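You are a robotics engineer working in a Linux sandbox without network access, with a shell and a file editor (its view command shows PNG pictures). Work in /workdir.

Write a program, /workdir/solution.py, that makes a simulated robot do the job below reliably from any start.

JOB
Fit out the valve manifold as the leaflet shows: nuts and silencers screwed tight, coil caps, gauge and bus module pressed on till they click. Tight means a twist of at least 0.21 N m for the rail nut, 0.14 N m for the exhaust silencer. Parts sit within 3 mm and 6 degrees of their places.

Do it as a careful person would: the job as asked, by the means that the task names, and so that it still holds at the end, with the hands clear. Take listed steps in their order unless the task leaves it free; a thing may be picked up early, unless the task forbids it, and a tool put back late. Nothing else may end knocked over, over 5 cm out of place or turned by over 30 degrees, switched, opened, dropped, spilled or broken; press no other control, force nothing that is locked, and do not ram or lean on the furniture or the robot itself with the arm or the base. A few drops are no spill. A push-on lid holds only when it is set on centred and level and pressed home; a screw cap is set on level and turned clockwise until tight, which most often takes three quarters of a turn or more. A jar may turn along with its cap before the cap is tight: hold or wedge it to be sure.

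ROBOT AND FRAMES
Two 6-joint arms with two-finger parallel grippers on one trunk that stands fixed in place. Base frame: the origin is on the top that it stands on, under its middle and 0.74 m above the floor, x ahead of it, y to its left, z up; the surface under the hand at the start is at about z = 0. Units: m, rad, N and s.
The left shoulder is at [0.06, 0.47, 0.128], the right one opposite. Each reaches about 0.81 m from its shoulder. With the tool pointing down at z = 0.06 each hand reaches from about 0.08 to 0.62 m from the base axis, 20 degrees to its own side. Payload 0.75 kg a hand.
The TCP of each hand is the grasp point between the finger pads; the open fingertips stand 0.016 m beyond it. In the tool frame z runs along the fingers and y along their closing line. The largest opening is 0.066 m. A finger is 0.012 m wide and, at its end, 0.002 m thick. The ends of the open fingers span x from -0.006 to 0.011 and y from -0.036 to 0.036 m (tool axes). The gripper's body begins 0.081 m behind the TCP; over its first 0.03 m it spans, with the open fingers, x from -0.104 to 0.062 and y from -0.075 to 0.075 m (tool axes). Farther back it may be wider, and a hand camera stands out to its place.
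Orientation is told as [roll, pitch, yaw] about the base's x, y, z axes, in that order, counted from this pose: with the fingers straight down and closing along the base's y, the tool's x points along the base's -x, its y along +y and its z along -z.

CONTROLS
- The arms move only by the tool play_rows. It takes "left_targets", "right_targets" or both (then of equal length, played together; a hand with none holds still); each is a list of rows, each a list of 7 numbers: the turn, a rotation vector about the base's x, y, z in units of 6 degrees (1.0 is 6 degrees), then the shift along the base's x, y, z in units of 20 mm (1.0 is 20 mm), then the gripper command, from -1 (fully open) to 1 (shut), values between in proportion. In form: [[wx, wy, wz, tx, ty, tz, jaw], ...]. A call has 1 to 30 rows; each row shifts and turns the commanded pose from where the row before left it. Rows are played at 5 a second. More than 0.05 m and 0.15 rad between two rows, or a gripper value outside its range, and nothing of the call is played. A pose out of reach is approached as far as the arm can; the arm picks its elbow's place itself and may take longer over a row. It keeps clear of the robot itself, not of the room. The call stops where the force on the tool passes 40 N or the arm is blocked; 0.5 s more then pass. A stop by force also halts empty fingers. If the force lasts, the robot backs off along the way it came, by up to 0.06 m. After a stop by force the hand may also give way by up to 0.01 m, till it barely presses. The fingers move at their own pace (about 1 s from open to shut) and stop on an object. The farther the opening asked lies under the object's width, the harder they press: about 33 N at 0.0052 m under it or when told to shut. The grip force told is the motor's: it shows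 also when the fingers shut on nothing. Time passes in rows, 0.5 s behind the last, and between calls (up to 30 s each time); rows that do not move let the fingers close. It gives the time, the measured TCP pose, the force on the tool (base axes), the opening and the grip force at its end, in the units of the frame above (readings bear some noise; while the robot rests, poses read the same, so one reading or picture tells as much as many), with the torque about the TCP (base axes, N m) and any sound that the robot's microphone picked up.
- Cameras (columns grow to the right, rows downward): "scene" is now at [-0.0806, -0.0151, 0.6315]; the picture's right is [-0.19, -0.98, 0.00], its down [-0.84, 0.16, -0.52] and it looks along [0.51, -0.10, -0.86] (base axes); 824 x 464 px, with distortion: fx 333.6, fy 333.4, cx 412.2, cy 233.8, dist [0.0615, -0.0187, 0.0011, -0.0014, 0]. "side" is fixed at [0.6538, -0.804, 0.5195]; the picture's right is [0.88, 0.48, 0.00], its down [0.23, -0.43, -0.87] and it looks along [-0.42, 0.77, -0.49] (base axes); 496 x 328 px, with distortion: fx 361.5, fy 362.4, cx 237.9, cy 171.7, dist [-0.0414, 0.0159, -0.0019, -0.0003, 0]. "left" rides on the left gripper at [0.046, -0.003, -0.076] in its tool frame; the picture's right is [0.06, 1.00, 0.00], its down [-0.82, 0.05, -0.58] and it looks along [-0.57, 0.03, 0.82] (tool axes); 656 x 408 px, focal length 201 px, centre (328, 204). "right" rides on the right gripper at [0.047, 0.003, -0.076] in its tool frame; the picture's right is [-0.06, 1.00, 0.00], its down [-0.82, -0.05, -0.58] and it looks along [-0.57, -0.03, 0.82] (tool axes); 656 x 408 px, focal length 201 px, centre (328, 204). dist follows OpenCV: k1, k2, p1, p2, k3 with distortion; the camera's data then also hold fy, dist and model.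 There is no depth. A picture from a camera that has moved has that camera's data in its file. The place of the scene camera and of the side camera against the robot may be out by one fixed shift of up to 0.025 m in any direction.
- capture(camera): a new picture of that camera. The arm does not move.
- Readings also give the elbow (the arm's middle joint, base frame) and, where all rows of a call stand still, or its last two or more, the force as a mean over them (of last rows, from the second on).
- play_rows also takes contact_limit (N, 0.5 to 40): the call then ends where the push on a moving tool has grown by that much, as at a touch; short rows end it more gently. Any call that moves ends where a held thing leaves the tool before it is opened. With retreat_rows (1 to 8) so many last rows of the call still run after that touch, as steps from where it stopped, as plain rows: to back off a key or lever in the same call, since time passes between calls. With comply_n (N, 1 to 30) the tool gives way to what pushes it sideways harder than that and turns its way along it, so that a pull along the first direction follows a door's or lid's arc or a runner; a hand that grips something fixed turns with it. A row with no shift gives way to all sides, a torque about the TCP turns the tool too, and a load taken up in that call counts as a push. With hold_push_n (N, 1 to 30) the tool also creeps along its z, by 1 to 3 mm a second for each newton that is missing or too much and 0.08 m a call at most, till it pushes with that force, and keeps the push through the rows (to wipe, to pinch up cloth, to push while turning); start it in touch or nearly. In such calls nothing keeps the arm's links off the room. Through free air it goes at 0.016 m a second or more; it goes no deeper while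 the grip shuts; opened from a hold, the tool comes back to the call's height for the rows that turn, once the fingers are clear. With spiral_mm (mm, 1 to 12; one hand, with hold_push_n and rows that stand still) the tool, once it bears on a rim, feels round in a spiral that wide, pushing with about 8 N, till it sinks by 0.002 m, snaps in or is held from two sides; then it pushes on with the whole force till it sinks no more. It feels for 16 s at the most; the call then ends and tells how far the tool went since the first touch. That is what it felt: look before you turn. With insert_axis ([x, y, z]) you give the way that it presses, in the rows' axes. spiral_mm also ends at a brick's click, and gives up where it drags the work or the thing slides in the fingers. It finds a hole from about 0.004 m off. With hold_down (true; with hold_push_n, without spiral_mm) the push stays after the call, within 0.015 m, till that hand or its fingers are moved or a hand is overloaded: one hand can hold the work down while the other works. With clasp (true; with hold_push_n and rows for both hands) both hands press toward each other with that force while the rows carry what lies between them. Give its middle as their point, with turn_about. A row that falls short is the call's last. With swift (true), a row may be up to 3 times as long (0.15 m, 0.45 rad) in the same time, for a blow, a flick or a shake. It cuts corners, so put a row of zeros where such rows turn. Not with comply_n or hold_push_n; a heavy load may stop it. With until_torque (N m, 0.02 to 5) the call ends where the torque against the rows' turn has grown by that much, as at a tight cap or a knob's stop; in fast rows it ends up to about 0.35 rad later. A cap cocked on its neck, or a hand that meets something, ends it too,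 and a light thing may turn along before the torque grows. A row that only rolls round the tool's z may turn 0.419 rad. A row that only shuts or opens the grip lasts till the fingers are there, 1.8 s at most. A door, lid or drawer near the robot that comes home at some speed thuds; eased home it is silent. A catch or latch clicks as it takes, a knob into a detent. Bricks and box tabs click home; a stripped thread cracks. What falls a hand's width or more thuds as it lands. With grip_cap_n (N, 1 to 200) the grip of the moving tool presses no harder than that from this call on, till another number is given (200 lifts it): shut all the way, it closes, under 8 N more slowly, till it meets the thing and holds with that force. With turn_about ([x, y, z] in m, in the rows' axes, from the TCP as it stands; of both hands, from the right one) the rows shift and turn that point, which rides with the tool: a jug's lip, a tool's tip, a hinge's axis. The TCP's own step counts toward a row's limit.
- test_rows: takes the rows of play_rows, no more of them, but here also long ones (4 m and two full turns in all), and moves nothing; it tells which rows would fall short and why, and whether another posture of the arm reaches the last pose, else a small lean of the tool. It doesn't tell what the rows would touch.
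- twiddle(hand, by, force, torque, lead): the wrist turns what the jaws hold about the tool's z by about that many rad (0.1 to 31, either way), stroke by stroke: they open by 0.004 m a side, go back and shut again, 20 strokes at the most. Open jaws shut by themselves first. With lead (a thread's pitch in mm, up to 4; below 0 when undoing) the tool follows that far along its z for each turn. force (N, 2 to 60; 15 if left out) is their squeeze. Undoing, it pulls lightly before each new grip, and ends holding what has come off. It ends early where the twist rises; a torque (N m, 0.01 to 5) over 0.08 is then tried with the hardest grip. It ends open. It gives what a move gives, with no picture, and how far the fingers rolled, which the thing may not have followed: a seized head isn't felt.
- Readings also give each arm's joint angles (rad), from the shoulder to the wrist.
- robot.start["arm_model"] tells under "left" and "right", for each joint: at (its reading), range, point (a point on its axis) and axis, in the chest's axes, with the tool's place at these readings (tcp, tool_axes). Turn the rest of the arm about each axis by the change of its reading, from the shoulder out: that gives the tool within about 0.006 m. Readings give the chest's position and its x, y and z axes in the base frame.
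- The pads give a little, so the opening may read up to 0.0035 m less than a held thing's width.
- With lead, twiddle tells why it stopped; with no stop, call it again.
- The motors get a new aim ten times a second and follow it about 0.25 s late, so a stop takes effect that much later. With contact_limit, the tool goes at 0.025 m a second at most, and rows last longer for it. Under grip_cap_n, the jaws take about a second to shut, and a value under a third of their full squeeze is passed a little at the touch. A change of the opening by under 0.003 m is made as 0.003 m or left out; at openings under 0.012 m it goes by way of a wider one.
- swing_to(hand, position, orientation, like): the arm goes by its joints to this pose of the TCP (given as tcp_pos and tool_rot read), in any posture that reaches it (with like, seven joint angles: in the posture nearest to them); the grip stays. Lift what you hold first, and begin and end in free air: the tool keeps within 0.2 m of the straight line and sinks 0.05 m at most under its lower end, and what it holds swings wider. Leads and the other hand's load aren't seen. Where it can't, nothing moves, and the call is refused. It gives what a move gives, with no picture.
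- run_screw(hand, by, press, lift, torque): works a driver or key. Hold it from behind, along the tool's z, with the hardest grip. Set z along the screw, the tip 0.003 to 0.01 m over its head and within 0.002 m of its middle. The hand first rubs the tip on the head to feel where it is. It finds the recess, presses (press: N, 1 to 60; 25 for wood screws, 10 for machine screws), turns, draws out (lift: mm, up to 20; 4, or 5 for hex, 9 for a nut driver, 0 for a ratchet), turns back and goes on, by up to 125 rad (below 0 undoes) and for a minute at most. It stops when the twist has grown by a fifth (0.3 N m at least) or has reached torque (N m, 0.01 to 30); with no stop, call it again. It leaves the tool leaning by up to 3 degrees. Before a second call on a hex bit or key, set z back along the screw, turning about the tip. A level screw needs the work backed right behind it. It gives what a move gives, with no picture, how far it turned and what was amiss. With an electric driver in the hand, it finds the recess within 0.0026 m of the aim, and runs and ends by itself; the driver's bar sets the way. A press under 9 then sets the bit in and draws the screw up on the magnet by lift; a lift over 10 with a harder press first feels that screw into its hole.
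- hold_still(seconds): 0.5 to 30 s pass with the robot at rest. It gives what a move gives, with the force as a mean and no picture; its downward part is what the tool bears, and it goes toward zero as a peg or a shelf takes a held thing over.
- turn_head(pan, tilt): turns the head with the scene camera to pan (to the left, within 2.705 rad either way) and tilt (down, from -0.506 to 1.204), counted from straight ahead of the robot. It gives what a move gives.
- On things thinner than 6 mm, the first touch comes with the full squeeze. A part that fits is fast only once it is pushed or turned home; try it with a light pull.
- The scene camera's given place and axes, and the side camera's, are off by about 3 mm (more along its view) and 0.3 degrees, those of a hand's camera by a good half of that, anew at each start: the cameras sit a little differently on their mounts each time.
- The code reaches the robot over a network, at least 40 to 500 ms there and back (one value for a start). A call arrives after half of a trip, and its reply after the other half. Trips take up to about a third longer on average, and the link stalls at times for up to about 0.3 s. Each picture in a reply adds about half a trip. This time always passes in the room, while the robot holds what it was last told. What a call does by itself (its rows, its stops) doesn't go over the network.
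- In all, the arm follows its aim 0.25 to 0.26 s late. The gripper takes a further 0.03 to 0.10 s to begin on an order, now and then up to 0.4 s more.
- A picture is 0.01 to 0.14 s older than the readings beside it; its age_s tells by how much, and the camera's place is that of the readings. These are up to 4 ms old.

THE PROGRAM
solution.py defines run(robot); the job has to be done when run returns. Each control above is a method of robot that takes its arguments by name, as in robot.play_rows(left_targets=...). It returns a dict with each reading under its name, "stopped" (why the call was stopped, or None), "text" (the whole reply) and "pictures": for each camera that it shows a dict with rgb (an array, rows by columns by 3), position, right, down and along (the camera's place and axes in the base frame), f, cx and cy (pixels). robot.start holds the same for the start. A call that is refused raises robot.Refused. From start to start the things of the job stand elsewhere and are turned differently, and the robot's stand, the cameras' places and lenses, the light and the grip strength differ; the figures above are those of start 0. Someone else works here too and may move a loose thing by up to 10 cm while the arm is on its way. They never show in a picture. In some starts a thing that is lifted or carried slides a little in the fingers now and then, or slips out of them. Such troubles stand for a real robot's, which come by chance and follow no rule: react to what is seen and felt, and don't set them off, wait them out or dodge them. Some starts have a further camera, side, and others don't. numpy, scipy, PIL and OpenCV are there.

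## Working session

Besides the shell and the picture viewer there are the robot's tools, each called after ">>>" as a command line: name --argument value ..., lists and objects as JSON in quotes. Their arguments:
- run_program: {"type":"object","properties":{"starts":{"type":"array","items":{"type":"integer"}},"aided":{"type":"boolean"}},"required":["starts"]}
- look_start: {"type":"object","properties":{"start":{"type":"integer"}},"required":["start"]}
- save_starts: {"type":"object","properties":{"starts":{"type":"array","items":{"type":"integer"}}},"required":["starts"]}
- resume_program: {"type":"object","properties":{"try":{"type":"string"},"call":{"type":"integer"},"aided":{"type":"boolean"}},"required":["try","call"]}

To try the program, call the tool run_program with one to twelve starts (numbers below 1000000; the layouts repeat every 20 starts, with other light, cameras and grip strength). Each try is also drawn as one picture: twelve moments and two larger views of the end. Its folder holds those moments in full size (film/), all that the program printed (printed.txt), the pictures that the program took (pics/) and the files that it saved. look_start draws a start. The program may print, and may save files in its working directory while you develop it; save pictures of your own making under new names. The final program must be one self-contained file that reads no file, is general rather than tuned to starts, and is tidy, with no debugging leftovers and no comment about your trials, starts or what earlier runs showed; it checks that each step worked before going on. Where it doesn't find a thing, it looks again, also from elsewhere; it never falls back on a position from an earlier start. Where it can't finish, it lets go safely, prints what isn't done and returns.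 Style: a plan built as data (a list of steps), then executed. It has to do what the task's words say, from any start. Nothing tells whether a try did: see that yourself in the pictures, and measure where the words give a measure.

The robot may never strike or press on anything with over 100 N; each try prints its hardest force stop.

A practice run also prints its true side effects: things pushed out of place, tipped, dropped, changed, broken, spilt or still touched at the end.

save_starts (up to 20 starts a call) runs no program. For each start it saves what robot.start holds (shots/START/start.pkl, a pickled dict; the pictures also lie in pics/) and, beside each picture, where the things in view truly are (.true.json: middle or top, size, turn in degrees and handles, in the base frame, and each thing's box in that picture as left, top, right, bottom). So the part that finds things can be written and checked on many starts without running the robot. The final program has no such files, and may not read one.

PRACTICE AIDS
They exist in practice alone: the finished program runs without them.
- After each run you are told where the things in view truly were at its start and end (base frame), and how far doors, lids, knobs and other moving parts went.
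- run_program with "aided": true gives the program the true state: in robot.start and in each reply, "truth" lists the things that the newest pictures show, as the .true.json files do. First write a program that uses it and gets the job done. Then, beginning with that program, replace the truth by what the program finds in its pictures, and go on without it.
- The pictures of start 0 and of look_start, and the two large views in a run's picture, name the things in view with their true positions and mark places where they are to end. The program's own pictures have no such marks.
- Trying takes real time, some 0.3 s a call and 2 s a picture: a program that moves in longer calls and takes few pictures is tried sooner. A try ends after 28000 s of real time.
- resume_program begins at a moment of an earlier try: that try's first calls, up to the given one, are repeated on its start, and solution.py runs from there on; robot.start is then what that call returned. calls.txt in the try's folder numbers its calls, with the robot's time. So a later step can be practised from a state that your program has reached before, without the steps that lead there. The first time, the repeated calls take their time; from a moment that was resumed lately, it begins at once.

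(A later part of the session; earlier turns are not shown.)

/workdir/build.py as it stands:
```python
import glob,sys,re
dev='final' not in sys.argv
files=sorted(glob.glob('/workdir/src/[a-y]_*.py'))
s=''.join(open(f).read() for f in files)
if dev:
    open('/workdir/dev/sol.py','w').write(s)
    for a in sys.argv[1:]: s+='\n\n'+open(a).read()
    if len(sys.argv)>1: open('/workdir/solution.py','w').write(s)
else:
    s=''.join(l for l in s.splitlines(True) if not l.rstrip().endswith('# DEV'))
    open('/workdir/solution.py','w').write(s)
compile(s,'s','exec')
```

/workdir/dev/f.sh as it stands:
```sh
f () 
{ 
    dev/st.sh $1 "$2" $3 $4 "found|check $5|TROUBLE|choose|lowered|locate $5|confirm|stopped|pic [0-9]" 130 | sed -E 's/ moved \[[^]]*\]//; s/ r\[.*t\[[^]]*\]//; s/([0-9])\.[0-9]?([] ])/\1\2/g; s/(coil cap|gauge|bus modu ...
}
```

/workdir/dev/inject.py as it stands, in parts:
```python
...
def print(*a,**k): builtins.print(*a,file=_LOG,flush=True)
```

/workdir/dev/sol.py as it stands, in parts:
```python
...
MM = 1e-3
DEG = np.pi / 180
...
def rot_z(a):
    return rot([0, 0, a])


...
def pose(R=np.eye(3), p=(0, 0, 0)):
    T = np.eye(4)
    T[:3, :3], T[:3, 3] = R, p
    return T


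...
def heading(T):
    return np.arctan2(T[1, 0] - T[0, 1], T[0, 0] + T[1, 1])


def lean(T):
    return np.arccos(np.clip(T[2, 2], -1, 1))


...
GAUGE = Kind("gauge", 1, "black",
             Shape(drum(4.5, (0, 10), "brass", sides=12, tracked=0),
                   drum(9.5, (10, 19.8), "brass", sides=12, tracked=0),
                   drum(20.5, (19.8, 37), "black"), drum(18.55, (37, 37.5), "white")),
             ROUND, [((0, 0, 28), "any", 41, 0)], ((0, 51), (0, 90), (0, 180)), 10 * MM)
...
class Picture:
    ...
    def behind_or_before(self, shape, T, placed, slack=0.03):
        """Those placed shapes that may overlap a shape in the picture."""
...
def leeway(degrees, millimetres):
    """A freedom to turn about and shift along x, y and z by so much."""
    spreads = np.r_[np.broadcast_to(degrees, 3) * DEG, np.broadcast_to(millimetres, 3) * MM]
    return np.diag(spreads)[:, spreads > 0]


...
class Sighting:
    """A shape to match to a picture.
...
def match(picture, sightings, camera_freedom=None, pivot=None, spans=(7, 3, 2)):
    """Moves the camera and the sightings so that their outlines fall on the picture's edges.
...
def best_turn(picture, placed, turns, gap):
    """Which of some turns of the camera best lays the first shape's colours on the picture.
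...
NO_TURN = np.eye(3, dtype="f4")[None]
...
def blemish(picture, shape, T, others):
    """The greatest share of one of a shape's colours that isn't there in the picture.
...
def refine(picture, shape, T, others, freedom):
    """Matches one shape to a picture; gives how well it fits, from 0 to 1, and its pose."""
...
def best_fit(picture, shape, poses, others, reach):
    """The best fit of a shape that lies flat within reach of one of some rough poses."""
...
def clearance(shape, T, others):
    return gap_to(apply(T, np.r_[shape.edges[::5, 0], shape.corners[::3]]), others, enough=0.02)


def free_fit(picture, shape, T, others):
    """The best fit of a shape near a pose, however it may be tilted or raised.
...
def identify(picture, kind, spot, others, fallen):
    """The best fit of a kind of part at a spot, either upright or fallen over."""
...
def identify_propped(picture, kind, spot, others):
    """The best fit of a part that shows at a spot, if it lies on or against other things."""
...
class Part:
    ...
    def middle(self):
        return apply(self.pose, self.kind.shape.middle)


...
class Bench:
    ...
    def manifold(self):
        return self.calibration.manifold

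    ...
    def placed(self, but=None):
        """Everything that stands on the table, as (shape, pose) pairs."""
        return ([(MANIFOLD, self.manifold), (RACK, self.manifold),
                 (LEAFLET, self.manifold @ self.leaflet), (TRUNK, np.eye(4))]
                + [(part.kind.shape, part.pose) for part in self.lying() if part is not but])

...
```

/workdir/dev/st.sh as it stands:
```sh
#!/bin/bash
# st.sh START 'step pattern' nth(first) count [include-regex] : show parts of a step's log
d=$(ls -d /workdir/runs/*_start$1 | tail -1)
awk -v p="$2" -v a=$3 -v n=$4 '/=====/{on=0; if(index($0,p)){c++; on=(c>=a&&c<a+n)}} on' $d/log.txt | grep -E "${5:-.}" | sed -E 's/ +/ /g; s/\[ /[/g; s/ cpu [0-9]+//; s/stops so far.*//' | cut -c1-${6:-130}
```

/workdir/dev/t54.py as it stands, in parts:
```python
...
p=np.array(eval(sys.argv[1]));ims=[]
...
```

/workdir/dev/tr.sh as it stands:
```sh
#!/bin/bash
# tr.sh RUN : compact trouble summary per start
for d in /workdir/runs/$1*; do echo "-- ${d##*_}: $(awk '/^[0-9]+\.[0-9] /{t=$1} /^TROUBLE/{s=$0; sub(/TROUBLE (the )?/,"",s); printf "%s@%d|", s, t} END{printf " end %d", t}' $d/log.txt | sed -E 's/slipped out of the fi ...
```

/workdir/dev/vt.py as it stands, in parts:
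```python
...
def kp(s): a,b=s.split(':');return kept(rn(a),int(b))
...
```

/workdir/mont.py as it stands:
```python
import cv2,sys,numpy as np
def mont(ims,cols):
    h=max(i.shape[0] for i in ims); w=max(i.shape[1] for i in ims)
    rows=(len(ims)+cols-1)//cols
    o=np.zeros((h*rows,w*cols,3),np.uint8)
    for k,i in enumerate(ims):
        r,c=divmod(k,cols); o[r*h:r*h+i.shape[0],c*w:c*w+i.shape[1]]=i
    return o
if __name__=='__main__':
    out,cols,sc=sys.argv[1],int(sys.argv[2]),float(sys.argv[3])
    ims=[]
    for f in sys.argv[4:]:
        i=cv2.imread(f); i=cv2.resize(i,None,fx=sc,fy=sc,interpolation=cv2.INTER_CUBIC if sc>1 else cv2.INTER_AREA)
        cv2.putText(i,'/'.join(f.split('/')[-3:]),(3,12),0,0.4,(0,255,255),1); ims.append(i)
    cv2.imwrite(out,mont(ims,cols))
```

>>> run_program --starts '[225,229,228,220,231,224,213,214,215,216,218,219]' --aided true

```text
start 225: the program ran to its end; ended at 2050 s after 1054 calls; force stops 0; side effects: none; picture: runs/032_start225/film.png
truly, at the start (base frame, m): blue valve middle [0.34, 0.506, 0.019], turned 72.0 degrees; green valve middle [0.447, 0.319, 0.019], turned -45.0 degrees; blue valve middle [0.328, 0.57, 0.019], turned -154.0 degrees; blanking plate middle [0.446, 0.212, 0.017], turned 44.0 degrees; green valve middle [0.152, 0.157, 0.019], turned -60.0 degrees; blue valve middle [0.161, 0.296, 0.019], turned 98.0 degrees; clamp rail middle [0.448, 0.021, 0.006], turned -94.0 degrees; coil cap middle [0.247, -0.182, 0.013], turned -108.0 degrees; coil cap middle [0.396, -0.204, 0.013], turned -10.0 degrees; coil cap middle [0.16, -0.215, 0.013], turned 96.0 degrees; coil cap middle [0.219, -0.258, 0.013], turned 39.0 degrees; coil cap middle [0.28, -0.223, 0.013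], turned -9.0 degrees; rail nut middle [0.427, 0.384, 0.008], turned -77.0 degrees; rail nut middle [0.362, 0.435, 0.008], turned 79.0 degrees; exhaust silencer middle [0.124, 0.004, 0.024], turned 136.0 degrees; exhaust silencer middle [0.385, -0.069, 0.024], turned 145.0 degrees
truly, at the end (base frame, m): blue valve middle [0.265, 0.117, 0.047], turned -90.0 degrees; green valve middle [0.265, 0.151, 0.047], turned -90.0 degrees; blue valve middle [0.265, 0.185, 0.047], turned -90.0 degrees; blanking plate middle [0.265, 0.083, 0.045], turned -90.0 degrees; green valve middle [0.265, 0.049, 0.047], turned -90.0 degrees; blue valve middle [0.265, 0.015, 0.047], turned -90.0 degrees; clamp rail middle [0.253, 0.1, 0.068], turned -90.0 degrees; coil cap middle [0.247, -0.182, 0.013], turned -108.0 degrees; coil cap middle [0.396, -0.204, 0.013], turned -10.0 degrees; coil cap middle [0.16, -0.215, 0.013], turned 96.0 degrees; coil cap middle [0.219, -0.258, 0.013], turned 39.0 degrees; coil cap middle [0.28, -0.223, 0.013], turned -9.0 degrees; rail nut middle [0.252, -0.022, 0.082], turned 31.0 degrees; rail nut middle [0.252, 0.222, 0.082], turned 115.0 degrees; exhaust silencer middle [0.327, 0.055, 0.043], turned 33.0 degrees; exhaust silencer middle [0.327, -0.01, 0.043], turned -148.0 degrees

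start 229: the program ran to its end; ended at 2149 s after 1462 calls; force stops 0; side effects: none; picture: runs/032_start229/film.png
truly, at the start (base frame, m): blue valve middle [0.588, 0.506, 0.019], turned 161.0 degrees; green valve middle [0.339, 0.313, 0.019], turned -34.0 degrees; blue valve middle [0.225, 0.54, 0.019], turned -67.0 degrees; blanking plate middle [0.489, 0.499, 0.017], turned -157.0 degrees; green valve middle [0.273, 0.314, 0.019], turned -104.0 degrees; blue valve middle [0.385, 0.421, 0.019], turned 11.0 degrees; clamp rail middle [0.49, -0.121, 0.006], turned 69.0 degrees; coil cap middle [0.437, 0.058, 0.013], turned 63.0 degrees; coil cap middle [0.235, -0.108, 0.013], turned 161.0 degrees; coil cap middle [0.18, -0.092, 0.013], turned -139.0 degrees; coil cap middle [0.324, -0.238, 0.013], turned 91.0 degrees; coil cap middle [0.079, -0.159, 0.013], turned 155.0 degrees; rail nut middle [0.45, 0.309, 0.008], turned -23.0 degrees; rail nut middle [0.146, 0.236, 0.008], turned -161.0 degrees; exhaust silencer middle [0.461, 0.187, 0.024], turned -116.0 degrees; exhaust silencer middle [0.32, -0.085, 0.024], turned 0.0 degrees
truly, at the end (base frame, m): blue valve middle [0.315, 0.185, 0.047], turned -90.0 degrees; green valve middle [0.315, 0.151, 0.047], turned -90.0 degrees; blue valve middle [0.315, 0.015, 0.047], turned -90.0 degrees; blanking plate middle [0.315, 0.083, 0.045], turned -90.0 degrees; green valve middle [0.315, 0.049, 0.047], turned -90.0 degrees; blue valve middle [0.315, 0.117, 0.047], turned -90.0 degrees; clamp rail middle [0.302, 0.1, 0.068], turned 90.0 degrees; coil cap middle [0.437, 0.058, 0.013], turned 63.0 degrees; coil cap middle [0.235, -0.108, 0.013], turned 161.0 degrees; coil cap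 middle [0.18, -0.092, 0.013], turned -139.0 degrees; coil cap middle [0.324, -0.238, 0.013], turned 91.0 degrees; coil cap middle [0.079, -0.159, 0.013], turned 155.0 degrees; rail nut middle [0.302, 0.222, 0.082], turned -83.0 degrees; rail nut middle [0.302, -0.022, 0.082], turned 62.0 degrees; exhaust silencer middle [0.377, -0.01, 0.043], turned -73.0 degrees; exhaust silencer middle [0.377, 0.055, 0.043], turned -16.0 degrees

start 228: the program ran to its end; ended at 2352 s after 1947 calls; force stops 1, the hardest at 40 N; side effects: valve nut on the floor; picture: runs/032_start228/film.png
truly, at the start (base frame, m): blue valve middle [0.343, 0.363, 0.019], turned -36.0 degrees; green valve middle [0.097, 0.315, 0.019], turned 142.0 degrees; blue valve middle [0.101, 0.091, 0.019], turned 174.0 degrees; blanking plate middle [0.093, 0.22, 0.017], turned 146.0 degrees; green valve middle [0.189, 0.042, 0.019], turned -25.0 degrees; blue valve middle [0.268, 0.191, 0.019], turned -173.0 degrees; clamp rail middle [0.515, -0.041, 0.006], turned 84.0 degrees; coil cap middle [0.183, -0.536, 0.013], turned 10.0 degrees; coil cap middle [0.436, -0.348, 0.013], turned 148.0 degrees; coil cap middle [0.306, -0.312, 0.013], turned 58.0 degrees; coil cap middle [0.191, -0.094, 0.013], turned -40.0 degrees; coil cap middle [0.318, -0.385, 0.013], turned -17.0 degrees; rail nut middle [0.433, -0.006, 0.008], turned 53.0 degrees; rail nut middle [0.517, 0.193, 0.008], turned 9.0 degrees; exhaust silencer middle [0.364, -0.602, 0.024], turned -4.0 degrees; exhaust silencer middle [0.219, -0.361, 0.024], turned -139.0 degrees
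truly, at the end (base frame, m): blue valve middle [0.315, -0.015, 0.047], turned -90.0 degrees; green valve middle [0.315, -0.049, 0.047], turned -90.0 degrees; blue valve middle [0.315, -0.083, 0.047], turned -90.0 degrees; blanking plate middle [0.315, -0.117, 0.045], turned -90.0 degrees; green valve middle [0.315, -0.151, 0.047], turned -90.0 degrees; blue valve middle [0.315, -0.185, 0.047], turned -90.0 degrees; clamp rail middle [0.302, -0.1, 0.068], turned 90.0 degrees; coil cap middle [0.183, -0.536, 0.013], turned 10.0 degrees; coil cap middle [0.436, -0.348, 0.013], turned 148.0 degrees; coil cap middle [0.306, -0.312, 0.013], turned 58.0 degrees; coil cap middle [0.191, -0.094, 0.013], turned -40.0 degrees; coil cap middle [0.318, -0.385, 0.013], turned -17.0 degrees; rail nut middle [0.302, 0.022, 0.083], turned 140.0 degrees; exhaust silencer middle [0.364, -0.602, 0.024], turned -4.0 degrees; exhaust silencer middle [0.219, -0.361, 0.024], turned -139.0 degrees; pressure gauge middle [0.546, -0.43, 0.019], turned 117.0 degrees

start 220: the program ran to its end; ended at 1929 s after 1701 calls; force stops 1, the hardest at 40 N; side effects: none; picture: runs/032_start220/film.png
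truly, at the start (base frame, m): blue valve middle [0.396, 0.154, 0.019], turned -156.0 degrees; green valve middle [0.152, 0.025, 0.019], turned 63.0 degrees; blue valve middle [0.129, 0.17, 0.019], turned -66.0 degrees; blanking plate middle [0.159, 0.34, 0.017], turned -28.0 degrees; green valve middle [0.217, 0.048, 0.019], turned -21.0 degrees; blue valve middle [0.304, 0.197, 0.019], turned -111.0 degrees; clamp rail middle [0.43, -0.164, 0.006], turned -87.0 degrees; coil cap middle [0.246, -0.396, 0.013], turned -30.0 degrees; coil cap middle [0.113, -0.357, 0.013], turned -103.0 degrees; coil cap middle [0.226, -0.224, 0.013], turned 50.0 degrees; coil cap middle [0.233, -0.034, 0.013], turned -165.0 degrees; coil cap middle [0.206, -0.398, 0.013], turned -24.0 degrees; rail nut middle [0.374, 0.228, 0.008], turned 166.0 degrees; rail nut middle [0.472, 0.067, 0.008], turned -10.0 degrees; exhaust silencer middle [0.342, -0.323, 0.024], turned -80.0 degrees; exhaust silencer middle [0.292, -0.507, 0.024], turned -31.0 degrees
truly, at the end (base frame, m): blue valve middle [0.315, -0.083, 0.047], turned -90.0 degrees; green valve middle [0.315, -0.049, 0.047], turned -90.0 degrees; blue valve middle [0.315, -0.015, 0.047], turned -90.0 degrees; blanking plate middle [0.315, -0.117, 0.045], turned -90.0 degrees; green valve middle [0.315, -0.151, 0.047], turned -90.0 degrees; blue valve middle [0.315, -0.185, 0.047], turned -90.0 degrees; clamp rail middle [0.303, -0.1, 0.068], turned -90.0 degrees; coil cap middle [0.33, -0.083, 0.071], turned -90.0 degrees; coil cap middle [0.33, -0.185, 0.071], turned 179.0 degrees; coil cap middle [0.33, -0.049, 0.071], turned 0.0 degrees; coil cap middle [0.33, -0.015, 0.071], turned 0.0 degrees; coil cap middle [0.33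, -0.151, 0.071], turned -90.0 degrees; rail nut middle [0.302, 0.022, 0.082], turned 83.0 degrees; rail nut middle [0.302, -0.222, 0.082], turned 165.0 degrees; exhaust silencer middle [0.377, -0.145, 0.043], turned -61.0 degrees; exhaust silencer middle [0.377, -0.21, 0.043], turned -122.0 degrees

start 231: the program ran to its end; ended at 3621 s after 9314 calls; force stops 0; side effects: none; picture: runs/032_start231/film.png
truly, at the start (base frame, m): blue valve middle [0.165, 0.192, 0.019], turned 126.0 degrees; green valve middle [0.214, -0.036, 0.019], turned 151.0 degrees; blue valve middle [0.261, 0.14, 0.019], turned 50.0 degrees; blanking plate middle [0.433, 0.219, 0.017], turned -9.0 degrees; green valve middle [0.199, 0.302, 0.019], turned -59.0 degrees; blue valve middle [0.175, 0.099, 0.019], turned -130.0 degrees; clamp rail middle [0.47, -0.227, 0.006], turned -82.0 degrees; coil cap middle [0.571, -0.324, 0.013], turned -161.0 degrees; coil cap middle [0.241, -0.108, 0.013], turned -118.0 degrees; coil cap middle [0.29, -0.357, 0.013], turned -26.0 degrees; coil cap middle [0.024, -0.299, 0.013], turned -96.0 degrees; coil cap middle [0.291, -0.452, 0.013], turned -38.0 degrees; rail nut middle [0.316, 0.202, 0.008], turned 29.0 degrees; rail nut middle [0.571, 0.251, 0.008], turned 59.0 degrees; exhaust silencer middle [0.464, -0.464, 0.024], turned 65.0 degrees; exhaust silencer middle [0.228, -0.402, 0.024], turned -126.0 degrees
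truly, at the end (base frame, m): blue valve middle [0.315, -0.185, 0.047], turned -90.0 degrees; green valve middle [0.315, -0.049, 0.047], turned -90.0 degrees; blue valve middle [0.315, -0.015, 0.047], turned -90.0 degrees; blanking plate middle [0.315, -0.117, 0.045], turned -90.0 degrees; green valve middle [0.315, -0.151, 0.047], turned -90.0 degrees; blue valve middle [0.315, -0.083, 0.047], turned -90.0 degrees; clamp rail middle [0.302, -0.099, 0.068], turned 90.0 degrees; coil cap middle [0.18, -0.063, 0.013], turned 46.0 degrees; coil cap middle [0.33, -0.151, 0.071], turned 89.0 degrees; coil cap middle [0.33, -0.015, 0.071], turned -1.0 degrees; coil cap middle [0.33, -0.083, 0.071], turned -180.0 degrees; coil cap middle [0.33, -0.049, 0.071], turned 90.0 degrees; rail nut middle [0.302, 0.022, 0.082], turned -38.0 degrees; rail nut middle [0.302, -0.222, 0.082], turned -144.0 degrees; exhaust silencer middle [0.377, -0.145, 0.043], turned 83.0 degrees; exhaust silencer middle [0.377, -0.21, 0.043], turned -119.0 degrees

start 224: the program ran to its end; ended at 1310 s after 1310 calls; force stops 1, the hardest at 40 N; side effects: none; picture: runs/032_start224/film.png
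truly, at the start (base frame, m): blue valve middle [0.18, 0.017, 0.019], turned 4.0 degrees; green valve middle [0.367, 0.278, 0.019], turned 113.0 degrees; blue valve middle [0.475, 0.245, 0.019], turned -163.0 degrees; blanking plate middle [0.504, 0.355, 0.017], turned -88.0 degrees; green valve middle [0.234, 0.217, 0.019], turned -3.0 degrees; blue valve middle [0.498, 0.12, 0.019], turned 114.0 degrees; clamp rail middle [0.443, -0.072, 0.006], turned -82.0 degrees; coil cap middle [0.464, -0.398, 0.013], turned 35.0 degrees; coil cap middle [0.232, -0.329, 0.013], turned -1.0 degrees; coil cap middle [0.247, -0.221, 0.013], turned -176.0 degrees; coil cap middle [0.371, -0.409, 0.013], turned 146.0 degrees; coil cap middle [0.194, -0.069, 0.013], turned 111.0 degrees; rail nut middle [0.124, 0.304, 0.008], turned -125.0 degrees; rail nut middle [0.319, 0.35, 0.008], turned 126.0 degrees; exhaust silencer middle [0.622, -0.284, 0.024], turned 171.0 degrees; exhaust silencer middle [0.362, -0.362, 0.024], turned 98.0 degrees
truly, at the end (base frame, m): blue valve middle [0.315, 0.017, 0.047], turned -90.0 degrees; green valve middle [0.315, -0.051, 0.047], turned -90.0 degrees; blue valve middle [0.315, 0.085, 0.047], turned -90.0 degrees; blanking plate middle [0.315, -0.017, 0.045], turned -90.0 degrees; green valve middle [0.315, 0.051, 0.047], turned -90.0 degrees; blue valve middle [0.315, -0.085, 0.047], turned -90.0 degrees; clamp rail middle [0.302, 0.001, 0.068], turned -90.0 degrees; coil cap middle [0.33, -0.051, 0.071], turned 0.0 degrees; coil cap middle [0.33, -0.085, 0.071], turned 0.0 degrees; coil cap middle [0.33, 0.051, 0.071], turned -90.0 degrees; coil cap middle [0.33, 0.017, 0.071], turned 89.0 degrees; coil cap middle [0.33, 0.085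, 0.071], turned -1.0 degrees; rail nut middle [0.302, -0.122, 0.082], turned 123.0 degrees; rail nut middle [0.302, 0.122, 0.082], turned 51.0 degrees; exhaust silencer middle [0.377, -0.11, 0.043], turned -80.0 degrees; exhaust silencer middle [0.377, -0.045, 0.043], turned 148.0 degrees

start 213: the program ran to its end; ended at 3747 s after 5611 calls; force stops 1, the hardest at 40 N; side effects: none; picture: runs/032_start213/film.png
truly, at the start (base frame, m): blue valve middle [0.096, 0.037, 0.019], turned 124.0 degrees; green valve middle [0.166, 0.213, 0.019], turned 122.0 degrees; blue valve middle [0.301, 0.278, 0.019], turned 138.0 degrees; blanking plate middle [0.247, 0.434, 0.017], turned -108.0 degrees; green valve middle [0.34, 0.37, 0.019], turned 1.0 degrees; blue valve middle [0.164, 0.292, 0.019], turned -55.0 degrees; clamp rail middle [0.439, -0.065, 0.006], turned -81.0 degrees; coil cap middle [0.456, -0.35, 0.013], turned -103.0 degrees; coil cap middle [0.239, -0.261, 0.013], turned -171.0 degrees; coil cap middle [0.167, -0.375, 0.013], turned 55.0 degrees; coil cap middle [0.158, -0.163, 0.013], turned 79.0 degrees; coil cap middle [0.419, -0.246, 0.013], turned -76.0 degrees; rail nut middle [0.34, 0.19, 0.008], turned 48.0 degrees; rail nut middle [0.208, 0.353, 0.008], turned -99.0 degrees; exhaust silencer middle [0.1, -0.186, 0.024], turned -20.0 degrees; exhaust silencer middle [0.197, 0.007, 0.024], turned -81.0 degrees
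truly, at the end (base frame, m): blue valve middle [0.265, 0.017, 0.047], turned -90.0 degrees; green valve middle [0.265, 0.051, 0.047], turned -90.0 degrees; blue valve middle [0.265, 0.085, 0.047], turned -90.0 degrees; blanking plate middle [0.265, -0.017, 0.045], turned -90.0 degrees; green valve middle [0.265, -0.051, 0.047], turned -90.0 degrees; blue valve middle [0.265, -0.085, 0.047], turned -90.0 degrees; clamp rail middle [0.252, 0.0, 0.068], turned -90.0 degrees; coil cap middle [0.28, 0.085, 0.071], turned 0.0 degrees; coil cap middle [0.28, 0.017, 0.071], turned 180.0 degrees; coil cap middle [0.324, -0.178, 0.009], turned 94.0 degrees; coil cap middle [0.434, -0.443, 0.013], turned 180.0 degrees; coil cap middle [0.28, 0.051, 0.071], turned 0.0 degrees; rail nut middle [0.252, 0.122, 0.082], turned 23.0 degrees; rail nut middle [0.252, -0.122, 0.082], turned 19.0 degrees; exhaust silencer middle [0.327, -0.11, 0.043], turned 169.0 degrees; exhaust silencer middle [0.327, -0.045, 0.043], turned -43.0 degrees

start 214: the program ran to its end; ended at 1638 s after 1621 calls; force stops 1, the hardest at 40 N; side effects: none; picture: runs/032_start214/film.png
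truly, at the start (base frame, m): blue valve middle [0.174, 0.137, 0.019], turned -147.0 degrees; green valve middle [0.461, 0.264, 0.019], turned 164.0 degrees; blue valve middle [0.252, 0.418, 0.019], turned 154.0 degrees; blanking plate middle [0.402, 0.384, 0.017], turned -14.0 degrees; green valve middle [0.574, 0.326, 0.019], turned 83.0 degrees; blue valve middle [0.309, 0.226, 0.019], turned 103.0 degrees; clamp rail middle [0.452, 0.036, 0.006], turned -103.0 degrees; coil cap middle [0.504, -0.142, 0.013], turned -135.0 degrees; coil cap middle [0.482, -0.318, 0.013], turned -171.0 degrees; coil cap middle [0.454, -0.173, 0.013], turned -82.0 degrees; coil cap middle [0.475, -0.392, 0.013], turned -16.0 degrees; coil cap middle [0.361, -0.356, 0.013], turned 31.0 degrees; rail nut middle [0.464, 0.365, 0.008], turned 26.0 degrees; rail nut middle [0.235, 0.244, 0.008], turned 45.0 degrees; exhaust silencer middle [0.263, -0.21, 0.024], turned 33.0 degrees; exhaust silencer middle [0.117, -0.156, 0.024], turned 169.0 degrees
truly, at the end (base frame, m): blue valve middle [0.315, 0.085, 0.047], turned -90.0 degrees; green valve middle [0.315, 0.051, 0.047], turned -90.0 degrees; blue valve middle [0.315, -0.085, 0.047], turned -90.0 degrees; blanking plate middle [0.315, -0.017, 0.045], turned -90.0 degrees; green valve middle [0.315, -0.051, 0.047], turned -90.0 degrees; blue valve middle [0.315, 0.017, 0.047], turned -90.0 degrees; clamp rail middle [0.302, 0.0, 0.068], turned -90.0 degrees; coil cap middle [0.33, -0.051, 0.071], turned 180.0 degrees; coil cap middle [0.33, 0.051, 0.071], turned -89.0 degrees; coil cap middle [0.33, 0.017, 0.071], turned 179.0 degrees; coil cap middle [0.33, 0.085, 0.071], turned 180.0 degrees; coil cap middle [0.33, -0.085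, 0.071], turned -1.0 degrees; rail nut middle [0.302, -0.122, 0.082], turned -75.0 degrees; rail nut middle [0.302, 0.122, 0.082], turned 28.0 degrees; exhaust silencer middle [0.377, -0.045, 0.043], turned 98.0 degrees; exhaust silencer middle [0.377, -0.11, 0.043], turned 61.0 degrees

start 215: the program ran to its end; ended at 1886 s after 1171 calls; force stops 0; side effects: none; picture: runs/032_start215/film.png
truly, at the start (base frame, m): blue valve middle [0.629, 0.102, 0.019], turned -131.0 degrees; green valve middle [0.212, 0.373, 0.019], turned -41.0 degrees; blue valve middle [0.37, 0.15, 0.019], turned -86.0 degrees; blanking plate middle [0.458, 0.194, 0.017], turned 110.0 degrees; green valve middle [0.219, 0.287, 0.019], turned -64.0 degrees; blue valve middle [0.241, 0.206, 0.019], turned -36.0 degrees; clamp rail middle [0.447, -0.411, 0.006], turned 81.0 degrees; coil cap middle [0.297, -0.44, 0.013], turned 36.0 degrees; coil cap middle [0.248, -0.284, 0.013], turned -116.0 degrees; coil cap middle [0.209, -0.451, 0.013], turned 53.0 degrees; coil cap middle [0.238, -0.157, 0.013], turned 65.0 degrees; coil cap middle [0.254, -0.362, 0.013], turned -79.0 degrees; rail nut middle [0.245, 0.051, 0.008], turned -60.0 degrees; rail nut middle [0.428, 0.043, 0.008], turned -31.0 degrees; exhaust silencer middle [0.351, -0.47, 0.024], turned 95.0 degrees; exhaust silencer middle [0.191, -0.129, 0.024], turned 130.0 degrees
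truly, at the end (base frame, m): blue valve middle [0.315, -0.083, 0.047], turned -90.0 degrees; green valve middle [0.315, -0.151, 0.047], turned -90.0 degrees; blue valve middle [0.315, -0.015, 0.047], turned -90.0 degrees; blanking plate middle [0.315, -0.117, 0.045], turned -90.0 degrees; green valve middle [0.315, -0.049, 0.047], turned -90.0 degrees; blue valve middle [0.315, -0.185, 0.047], turned -90.0 degrees; clamp rail middle [0.322, -0.11, 0.07], turned 90.0 degrees; coil cap middle [0.297, -0.44, 0.013], turned 36.0 degrees; coil cap middle [0.248, -0.284, 0.013], turned -116.0 degrees; coil cap middle [0.209, -0.451, 0.013], turned 53.0 degrees; coil cap middle [0.238, -0.157, 0.013], turned 65.0 degrees; coil cap middle [0.254, -0.362, 0.013], turned -79.0 degrees; rail nut middle [0.245, 0.051, 0.008], turned -60.0 degrees; rail nut middle [0.428, 0.043, 0.008], turned -31.0 degrees; exhaust silencer middle [0.351, -0.47, 0.024], turned 95.0 degrees; exhaust silencer middle [0.191, -0.129, 0.024], turned 130.0 degrees

start 216: the program ran to its end; ended at 3765 s after 4429 calls; force stops 0; side effects: none; picture: runs/032_start216/film.png
truly, at the start (base frame, m): blue valve middle [0.424, 0.279, 0.019], turned -53.0 degrees; green valve middle [0.242, 0.472, 0.019], turned 156.0 degrees; blue valve middle [0.283, 0.331, 0.019], turned -12.0 degrees; blanking plate middle [0.146, 0.219, 0.017], turned -10.0 degrees; green valve middle [0.345, 0.331, 0.019], turned 115.0 degrees; blue valve middle [0.428, 0.37, 0.019], turned 167.0 degrees; clamp rail middle [0.418, -0.005, 0.006], turned -93.0 degrees; coil cap middle [0.344, -0.231, 0.013], turned -130.0 degrees; coil cap middle [0.35, -0.058, 0.013], turned -116.0 degrees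; coil cap middle [0.215, -0.315, 0.013], turned -174.0 degrees; coil cap middle [0.089, 0.138, 0.013], turned 92.0 degrees; coil cap middle [0.127, 0.001, 0.013], turned -139.0 degrees; rail nut middle [0.082, 0.259, 0.008], turned 59.0 degrees; rail nut middle [0.181, 0.354, 0.008], turned 37.0 degrees; exhaust silencer middle [0.235, -0.237, 0.024], turned 87.0 degrees; exhaust silencer middle [0.061, -0.32, 0.024], turned -47.0 degrees
truly, at the end (base frame, m): blue valve middle [0.215, 0.135, 0.047], turned -90.0 degrees; green valve middle [0.215, -0.001, 0.047], turned -90.0 degrees; blue valve middle [0.215, -0.035, 0.047], turned -90.0 degrees; blanking plate middle [0.215, 0.033, 0.045], turned -90.0 degrees; green valve middle [0.215, 0.101, 0.047], turned -90.0 degrees; blue valve middle [0.215, 0.067, 0.047], turned -90.0 degrees; clamp rail middle [0.202, 0.05, 0.068], turned -90.0 degrees; coil cap middle [0.23, -0.001, 0.071], turned 90.0 degrees; coil cap middle [0.399, -0.3, 0.013], turned 90.0 degrees; coil cap middle [0.23, 0.067, 0.071], turned 0.0 degrees; coil cap middle [0.23, 0.135, 0.071], turned 90.0 degrees; coil cap middle [0.23, 0.101, 0.071], turned 180.0 degrees; rail nut middle [0.202, 0.172, 0.082], turned -67.0 degrees; rail nut middle [0.202, -0.072, 0.082], turned -23.0 degrees; exhaust silencer middle [0.277, 0.005, 0.043], turned 134.0 degrees; exhaust silencer middle [0.277, -0.06, 0.043], turned -88.0 degrees

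start 218: the program ran to its end; ended at 1749 s after 1516 calls; force stops 0; side effects: none; picture: runs/032_start218/film.png
truly, at the start (base frame, m): blue valve middle [0.497, 0.321, 0.019], turned 38.0 degrees; green valve middle [0.514, 0.233, 0.019], turned 11.0 degrees; blue valve middle [0.395, 0.239, 0.019], turned -61.0 degrees; blanking plate middle [0.667, 0.322, 0.017], turned -88.0 degrees; green valve middle [0.184, -0.006, 0.019], turned -166.0 degrees; blue valve middle [0.346, 0.4, 0.019], turned -107.0 degrees; clamp rail middle [0.487, -0.04, 0.006], turned -92.0 degrees; coil cap middle [0.155, -0.194, 0.013], turned 40.0 degrees; coil cap middle [0.443, -0.283, 0.013], turned 167.0 degrees; coil cap middle [0.426, -0.179, 0.013], turned 109.0 degrees; coil cap middle [0.231, -0.021, 0.013], turned -113.0 degrees; coil cap middle [0.363, -0.197, 0.013], turned 69.0 degrees; rail nut middle [0.337, 0.299, 0.008], turned -54.0 degrees; rail nut middle [0.185, 0.371, 0.008], turned 168.0 degrees; exhaust silencer middle [0.23, -0.091, 0.024], turned -13.0 degrees; exhaust silencer middle [0.197, -0.449, 0.024], turned 99.0 degrees
truly, at the end (base frame, m): blue valve middle [0.315, 0.017, 0.047], turned -91.0 degrees; green valve middle [0.315, -0.051, 0.047], turned -90.0 degrees; blue valve middle [0.315, -0.085, 0.047], turned -90.0 degrees; blanking plate middle [0.315, -0.017, 0.045], turned -90.0 degrees; green valve middle [0.315, 0.051, 0.047], turned -90.0 degrees; blue valve middle [0.315, 0.085, 0.047], turned -90.0 degrees; clamp rail middle [0.302, 0.001, 0.068], turned -90.0 degrees; coil cap middle [0.33, -0.051, 0.071], turned 0.0 degrees; coil cap middle [0.33, 0.051, 0.071], turned -90.0 degrees; coil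 cap middle [0.33, 0.017, 0.071], turned 0.0 degrees; coil cap middle [0.33, 0.085, 0.071], turned 90.0 degrees; coil cap middle [0.33, -0.085, 0.071], turned 90.0 degrees; rail nut middle [0.302, 0.122, 0.082], turned -136.0 degrees; rail nut middle [0.302, -0.122, 0.082], turned 51.0 degrees; exhaust silencer middle [0.377, -0.11, 0.043], turned -20.0 degrees; exhaust silencer middle [0.377, -0.045, 0.043], turned -119.0 degrees

start 219: the program ran to its end; ended at 1976 s after 2898 calls; force stops 7, the hardest at 42 N; side effects: none; picture: runs/032_start219/film.png
truly, at the start (base frame, m): blue valve middle [0.418, 0.295, 0.019], turned -14.0 degrees; green valve middle [0.358, 0.232, 0.019], turned -3.0 degrees; blue valve middle [0.057, 0.31, 0.019], turned 88.0 degrees; blanking plate middle [0.283, 0.218, 0.017], turned -139.0 degrees; green valve middle [0.533, 0.315, 0.019], turned 177.0 degrees; blue valve middle [0.328, 0.324, 0.019], turned 68.0 degrees; clamp rail middle [0.125, -0.007, 0.006], turned -88.0 degrees; coil cap middle [0.35, -0.117, 0.013], turned -174.0 degrees; coil cap middle [0.07, -0.308, 0.013], turned 34.0 degrees; coil cap middle [0.215, -0.196, 0.013], turned 25.0 degrees; coil cap middle [0.033, -0.103, 0.013], turned 82.0 degrees; coil cap middle [0.188, -0.303, 0.013], turned -53.0 degrees; rail nut middle [0.39, 0.023, 0.008], turned 67.0 degrees; rail nut middle [0.418, 0.427, 0.008], turned 149.0 degrees; exhaust silencer middle [0.395, -0.043, 0.024], turned 66.0 degrees; exhaust silencer middle [0.131, -0.323, 0.024], turned 114.0 degrees
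truly, at the end (base frame, m): blue valve middle [0.215, 0.017, 0.047], turned -90.0 degrees; green valve middle [0.215, 0.051, 0.047], turned -91.0 degrees; blue valve middle [0.215, -0.085, 0.047], turned -90.0 degrees; blanking plate middle [0.215, -0.017, 0.045], turned -90.0 degrees; green valve middle [0.215, -0.051, 0.047], turned -90.0 degrees; blue valve middle [0.215, 0.085, 0.047], turned -90.0 degrees; clamp rail middle [0.203, 0.0, 0.068], turned -90.0 degrees; coil cap middle [0.23, -0.085, 0.071], turned 180.0 degrees; coil cap middle [0.23, -0.051, 0.071], turned -90.0 degrees; coil cap middle [0.258, 0.047, 0.037], turned -174.0 degrees; coil cap middle [0.23, 0.017, 0.071], turned -90.0 degrees; coil cap middle [0.23, 0.051, 0.071], turned -1.0 degrees; rail nut middle [0.202, -0.122, 0.082], turned 178.0 degrees; rail nut middle [0.202, 0.122, 0.082], turned 71.0 degrees; exhaust silencer middle [0.277, -0.045, 0.043], turned 29.0 degrees; exhaust silencer middle [0.277, -0.11, 0.043], turned 86.0 degrees
```

```bash
cd /workdir; dev/tr.sh 032 | cut -c1-420; python dev/drops.py 032 all | cut -c1-110
```

```text
-- start213: green valve SLIP@147|plate gone@296|missed green valve@404|missed green valve@467|rail nut gone@902|rail nut SLIP@1123|bus SLIP@1710|bus gone@1750|bus can't be gripped as planned@1783|bus can't be gripped as planned@1793|bus can't be gripped as planned@1816|bus gone@1827|cap SLIP@2066|cap can't be gripped as planned@2120|cap can't be gripped as planned@2161|cap can't be gripped as planned@2190|cap SLIP@2
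-- start214: green valve SLIP@259|gauge SLIP@1135|gauge shifted@1239|gauge shifted@1284|gauge shifted@1349|gauge does not sit right on the gauge port@1418| end 1637 
-- start215: blue valve SLIP@92|blue valve gone@540|rail SLIP@602|no rail found@869|missed rail@1026|no rail found@1097|no rail found@1179|no rail found@1285|no rail found@1374|no rail found@1706|no rail found@1775|no rail found@1866| end 1885 
-- start216: blue valve SLIP@183|rail nut SLIP@717|rail nut can't be made out@768|missed rail nut@785|missed rail nut@813|missed rail nut@833|rail nut can't be gripped as planned@844|missed rail nut@910|bus SLIP@1502|gauge SLIP@1588|gauge shifted@1718|cap SLIP@1889|missed cap@1947|cap can't be gripped as planned@2194|cap can't be turned the right way@2422|cap can't be turned the right way@2645|cap can't be turned the
-- start218: rail nut SLIP@662|gauge SLIP@1282|missed gauge@1331|gauge can't be gripped as planned@1334|gauge shifted@1454| end 1749 
-- start219: green valve SLIP@215|gauge SLIP@1111|gauge shifted@1185|cap SLIP@1267|cap shifted@1626|cap can't be gripped as planned@1748|cap does not click@1828|cap does not click@1846|cap does not click@1864|cap does not click@1881|cap does not click@1899|cap does not click@1916|cap does not click@1934|cap does not click@1953|cap does not click@1971| end 1975 
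-- start220: green valve SLIP@157|plate SLIP@382|rail nut SLIP@893|bus SLIP@1503| end 1928 
-- start224: cap SLIP@1270| end 1309 
-- start225: rail nut SLIP@680|gauge can't be gripped as planned@1570|no gauge found@1570|gauge gone@1649|gauge gone@1707|no gauge found@1721|gauge gone@1818|gauge gone@1871|gauge gone@1928|gauge gone@1986|gauge gone@2041| end 2049 
-- start228: green valve gone@122|green valve SLIP@151|right arm was stopped on its way@630|rail SLIP@634|rail SLIP@751|rail nut SLIP@936|no rail nut found@1115|no rail nut found@1269|no rail nut found@1417|no rail nut found@1461|no rail nut found@1609|no rail nut found@1757|no rail nut found@1904|no rail nut found@2051|no rail nut found@2202|no rail nut found@2348| end 2351 
-- start229: blue valve gone@94|rail nut SLIP@630|silencer does not sit right on 1@1201|no silencer found@1472|bus SLIP@1718|bus gone@1772|missed bus@1828|bus gone@1844|bus gone@1894|bus gone@1945|bus gone@1994|bus gone@2041|bus gone@2088|bus gone@2134| end 2149 
-- start231: bus SLIP@1214|gauge SLIP@1298|missed gauge@1381|gauge can't be gripped as planned@1401|gauge gone@1429|cap gone@1535|cap gone@1557|cap SLIP@1683|cap can't be gripped as planned@1700|cap can't be gripped as planned@1830|cap can't be turned the right way@2125|cap can't be turned the right way@2424|cap can't be turned the right way@2727|cap can't be turned the right way@3026|cap can't be turned the right wa
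032_start213 3747 s cpu 397
   green valve  -194   18 z10 tilt  90 ok 83s pics [19] 10 picks 1
   rail nut   170 -129 z 8 tilt   0 ok 50s pics [118] 9 picks 1
   bus module REAL  ok 242s pics [172] 23 picks 2 where it was gripped as planned gripped as planned gripped a
   coil cap    15   47 z41 tilt   0 ok 175s pics [208] 15 picks 1 gripped as planned gripped as planned grippe
   coil cap   180   31 z 9 tilt  90 FAIL pics [229] 193 picks 38 gripped as planned the right way the right wa
   drops 5
032_start214 1638 s cpu 82
   green valve    59 -137 z19 tilt   0 ok 40s pics [46] 8 picks 1
   gauge   ok 303s pics [153] 66 picks 5 in the fingers in the fingers in the fingers the gauge port
   drops 2
032_start215 1886 s cpu 621
   blue valve  -258  -32 z10 tilt  90 ok 79s pics [13] 10 picks 1
   clamp rail    11  -24 z70 tilt 131 FAIL pics [78] 102 picks 1 can be gripped the clamp rail can be gripped 
   drops 2
032_start216 3765 s cpu 397
   blue valve  -297  -11 z10 tilt  90 ok 74s pics [25] 14 picks 1
   rail nut    71  -10 z67 tilt  54 ok 232s pics [93] 25 picks 6 be made out the rail nut the rail nut the rai
   bus module   ok 58s pics [167] 7 picks 1
   gauge   ok 194s pics [176] 30 picks 3 in the fingers
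   coil cap    12   -2 z46 tilt  90 ok 200s pics [217] 23 picks 3 the coil cap
   drops 5
032_start218 1749 s cpu 82
   rail nut   146  -95 z 8 tilt   0 ok 46s pics [90] 9 picks 1
   gauge   ok 267s pics [149] 36 picks 5 missed the gauge gripped as planned in the fingers
   drops 2
032_start219 1976 s cpu 179
   green valve   -40   34 z54 tilt  90 ok 107s pics [37] 13 picks 2
   gauge   ok 139s pics [143] 28 picks 2 in the fingers
   coil cap   -52   16 z37 tilt  90 ok 87s pics [172] 7 picks 1
   drops 3
032_start220 1929 s cpu 110
   green valve  -168 -100 z19 tilt   0 ok 80s pics [23] 8 picks 1
   nking plate     5 -160 z17 tilt   0 ok 46s pics [44] 8 picks 1
   rail nut    52  -67 z36 tilt   0 ok 52s pics [111] 8 picks 1
   bus module   ok 138s pics [165] 15 picks 2
   drops 4
032_start224 1310 s cpu 58
   coil cap   204  -38 z13 tilt   0 ok 35s pics [180] 7 picks 1
   drops 1
032_start225 2050 s cpu 350
   rail nut    61   47 z36 tilt   0 ok 67s pics [74] 8 picks 1
   drops 1
032_start228 2352 s cpu 224
   green valve REAL -198 -136 z10 tilt  90 ok 57s pics [22] 8 picks 1
   clamp rail REAL -103  123 z 6 tilt 180 ok 117s pics [84] 9 picks 1
   clamp rail REAL -109  121 z 6 tilt 180 ok 167s pics [93] 20 picks 1
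   rail nut  -653  477 z-732 tilt   0 ok 76s pics [114] 12 picks 1
   drops 4
032_start229 2149 s cpu 226
   rail nut    57 -118 z14 tilt  90 ok 212s pics [84] 13 picks 2
   bus module   FAIL pics [181] 35 picks 1 where it was the bus module where it was where it was where it was 
   drops 2
032_start231 3620 s cpu 455
   bus module   ok 57s pics [148] 7 picks 1
   gauge   ok 230s pics [157] 28 picks 3 missed the gauge gripped as planned where it was
   coil cap    82   20 z37 tilt  90 ok 99s pics [207] 13 picks 2 gripped as planned
   drops 3
```

```bash
cd /workdir && source dev/f.sh; f 225 'press on gauge' 1 3 gauge | head -50; echo; f 216 'press on coil cap (coil 6)' 1 2 'coil' | head -60
```

```text
  choose right cost 5 the port at all [243 -342 -1] slant 30
139  check 0.92 d=0.13 [243 -339 0] lean 1
143  lowered True
144  locate 0.89
144  choose left cost 0 the port [327 127 19] slant 1
145  check 0.73 d=0.14 [342 145 -0] lean 39
145 TROUBLE the can't be gripped as planned
145 press on (the gauge port): no gauge was found that can be gripped
145 TROUBLE no was found that can be gripped
148  found 0.73 [734 -159 19] lean 90
148  choose right cost 11 the rack [734 -159 19] slant 57
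149  check 0.24 d=0.13 [715 -130 -1] lean 0
149 TROUBLE the is not where it was

  choose right cost 5 the table [389 -298 6] slant 40
250  check 0.93 d=0.15 [389 -299 7] lean 92
254  locate 0.80 ([0.401, -0.3, 0.013], 180.0, 180, [0.0, 0.025])
254  choose right cost 0 coil 6 [401 -298 -2 ] slant 1
255  check 0.96 d=0.15 [401 -300 22] lean 179
255 TROUBLE the can't be gripped as planned
255  choose right cost 2 the table [401 -300 22] slant 1
256  check 0.95 d=0.15 [401 -299 22] lean 179
260  locate 0.97 ([0.399, -0.3, 0.013], 90.0, 180, [0.0, 0.025])
260  choose right cost 2 the table [400 -299 21] slant 1
261  check 0.94 d=0.15 [399 -299 21] lean 179
265  locate 0.97 ([0.397, -0.301, 0.013], 89.0, 180, [0.0, 0.025])
265  choose right cost 2 the table [399 -300 21] slant 1
266  check 0.94 d=0.15 [399 -300 21] lean 179
270  locate 0.96 ([0.398, -0.299, 0.013], 90.0, 180, [0.0, 0.025])
270  choose right cost 2 the table [399 -298 21 ] slant 1
271  check 0.94 d=0.15 [399 -298 21] lean 179
275  locate 0.97 ([0.398, -0.3, 0.013], 90.0, 180, [0.0, 0.025])
275  choose right cost 2 the table [400 -299 21 ] slant 1
276  check 0.94 d=0.15 [399 -299 21] lean 179
280  locate 0.96 ([0.397, -0.3, 0.013], 90.0, 180, [0.0, 0.025])
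280  choose right cost 2 the table [399 -299 21] slant 1
281  check 0.94 d=0.15 [399 -299 21] lean 179
285  locate 0.96 ([0.397, -0.3, 0.013], 90.0, 180, [0.0, 0.025])
285 TROUBLE the can't be turned the right way
```

```bash
cd /workdir && cat dev/t54.py; python build.py; OMP_NUM_THREADS=1 python dev/t54.py 327,127,45 60 4 225:144,145; dev/st.sh 225 'press on gauge' 1 1 . 140 | tail -12
```

```text
from vt import *
# t54.py x,y,z radius cols start:n,n,n : crops around a point, with outlines
p=np.array(eval(sys.argv[1]));ims=[]
for a in sys.argv[4:]:
  for n in a.split(':')[1].split(','):
    pic=kp(a.split(':')[0].lstrip('-')+':'+n);pl=pic.b.placed();q=p
    if pic.d.get('load'): pic.riders=pic.riders[:2];pl.append((SH[pic.d['load']],pic.d['tool']@pic.d['hold']));q=apply(pl[-1][1],pl[-1][0].middle)
    r=int(pic.focal[0]*float(sys.argv[2])/norm(q-pic.pose[:3,3]));ims.append(label(draw(pic,[] if a[0]=='-' else pl,105/r,tracked=range(4,len(pl)),box=around(pic,q,r)),pic.name))
sheet(ims,int(sys.argv[3]))
 locate gauge 0.89 r[-1.2 -1.3 -135.9] t[-0.6 -0.8 1.3] None
 choose left cost 0.4 the gauge port [327.2 127.3 19.6] slant 1
1560.5 r n19 [359.9 -447.1 249.8] F [14. 2. 5.] Mz -0.02 op 47.5/0
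1561.7 r n0 [359.5 -447.4 249.9] F [4. 0. -1.] Mz 0.02 op 47.5/0
1567.4 l n22 [327.9 130.1 126.9] F [-9. 12. -3.] Mz 0.03 op 0.0/22
1568.7 l n0 [328.3 127.8 95.7] F [3. -2. 6.] Mz -0.01 op 0.0/22
1570.7 l n1 [327.2 128.2 92.3] F [-1. 0. 3.] Mz -0.01 op 59.0/0
 hand sup 0.91 ext 144 innov [0.1 0.1 -0.1] [-0.2 -0.9 0.1] sd [3.4 1.8 3.3]
 pic 145
 check gauge 0.73 d=0.14 [342.3 145.9 -0.7] moved [15.1 18.6 -20.2] lean 39
press on gauge (the gauge port): the gauge can't be gripped as planned
TROUBLE the gauge can't be gripped as plannedTraceback (most recent call last):
  File "/workdir/dev/t54.py", line 8, in <module>
    r=int(pic.focal[0]*float(sys.argv[2])/norm(q-pic.pose[:3,3]));ims.append(label(draw(pic,[] if a[0]=='-' else pl,105/r,tracked=range(4,len(pl)),box=around(pic,q,r)),pic.name))
                                                                                   ~~~~^^^^^^^^^^^^^^^^^^^^^^^^^^^^^^^^^^^^^^^^^^^^^^^^^^^^^^^^^^^^^^^^^^^^^^^^^^^^^^^^
  File "/workdir/dev/vt.py", line 14, in draw
    for u in line.uv: cv2.circle(im,tuple(int(v) for v in (((u-[x0,y0]+.5)*sc-.5)*16).round()),12,(255,0,255),-1,cv2.LINE_AA,4)
                      ~~~~~~~~~~^^^^^^^^^^^^^^^^^^^^^^^^^^^^^^^^^^^^^^^^^^^^^^^^^^^^^^^^^^^^^^^^^^^^^^^^^^^^^^^^^^^^^^^^^^^^^^^
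cv2.error: OpenCV(4.12.0) :-1: error: (-5:Bad argument) in function 'circle'
> Overload resolution failed:
>  - Can't parse 'center'. Sequence item with index 1 has a wrong type
>  - Can't parse 'center'. Sequence item with index 1 has a wrong type
```

View /workdir/v/a.png

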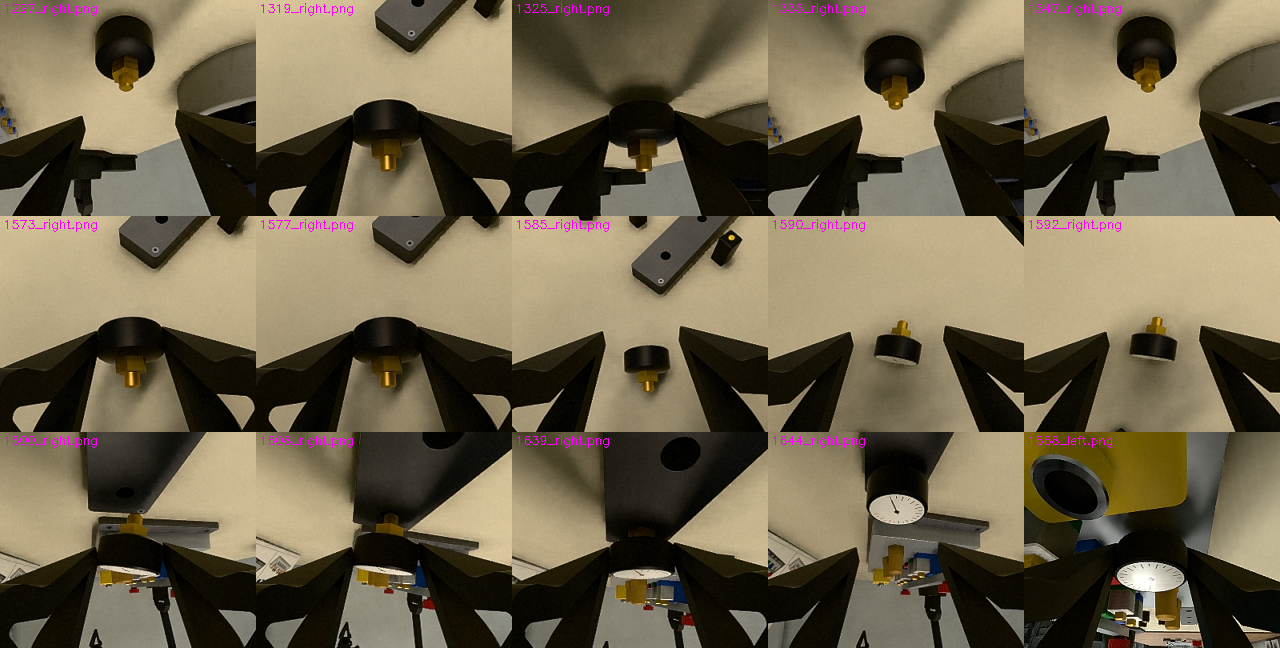

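```bash
cd /workdir && OMP_NUM_THREADS=1 python dev/t54.py .327,.127,.045 .05 4 225:144,145 -225:144,145 && cat > dev/t83.py <<'EOF'
from vt import *
pic=kp('225:145');b=pic.b;part=[p for p in b.parts if p.kind is GAUGE][0];shape=GAUGE.shape
others = pic.behind_or_before(shape, part.pose, b.placed(but=part), 0.06)
print('locate',refine(pic,shape,part.pose,others,leeway(3,3))[0])
s,T=best_fit(pic,shape,[part.pose],others,.012);print(s,T[:3,3]/MM,blemish(pic,shape,T,others),clearance(shape,T,others))
S=Sighting(shape,T,None);match(pic,[S]+[Sighting(*o,trust=0) for o in others],spans=(4,2));print(S.support,S.extent,best_turn(pic,[(shape,T)]+others,NO_TURN,2.5)[0])
s,T=free_fit(pic,shape,T,others);print(s,T[:3,3]/MM)
spot = pose(rot_z(heading(part.pose)), [*part.middle[:2], b.manifold[2, 3]])
for f in (identify(pic,GAUGE,spot,others,False),identify(pic,GAUGE,spot,others,True),identify_propped(pic,GAUGE,spot,others)): print(f[0],f[1][:3,3]/MM,lean(f[1])/DEG,clearance(shape,f[1],others))
EOF
OMP_NUM_THREADS=1 python dev/t83.py
```

```text
locate 0.6824636990475922
0.6772563387583517 [328.05 127.83  19.61] 0.0 -0.007147237456410219
0.918773089786193 179.28465780256874 0.6168353768520495
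0.37408345344602956 [332.08 134.21  19.41]
0.29754962116362377 [323.71 125.3   -0.9 ] 0.14967388834391493 -0.007867170502648301
0.7645756747323714 [342.24 145.76  -0.51] 38.34996483529112 -0.009747887875351764
0.39869245393284836 [331.65 128.55  19.63] 4.892494692649197 -0.007478693860519546
```

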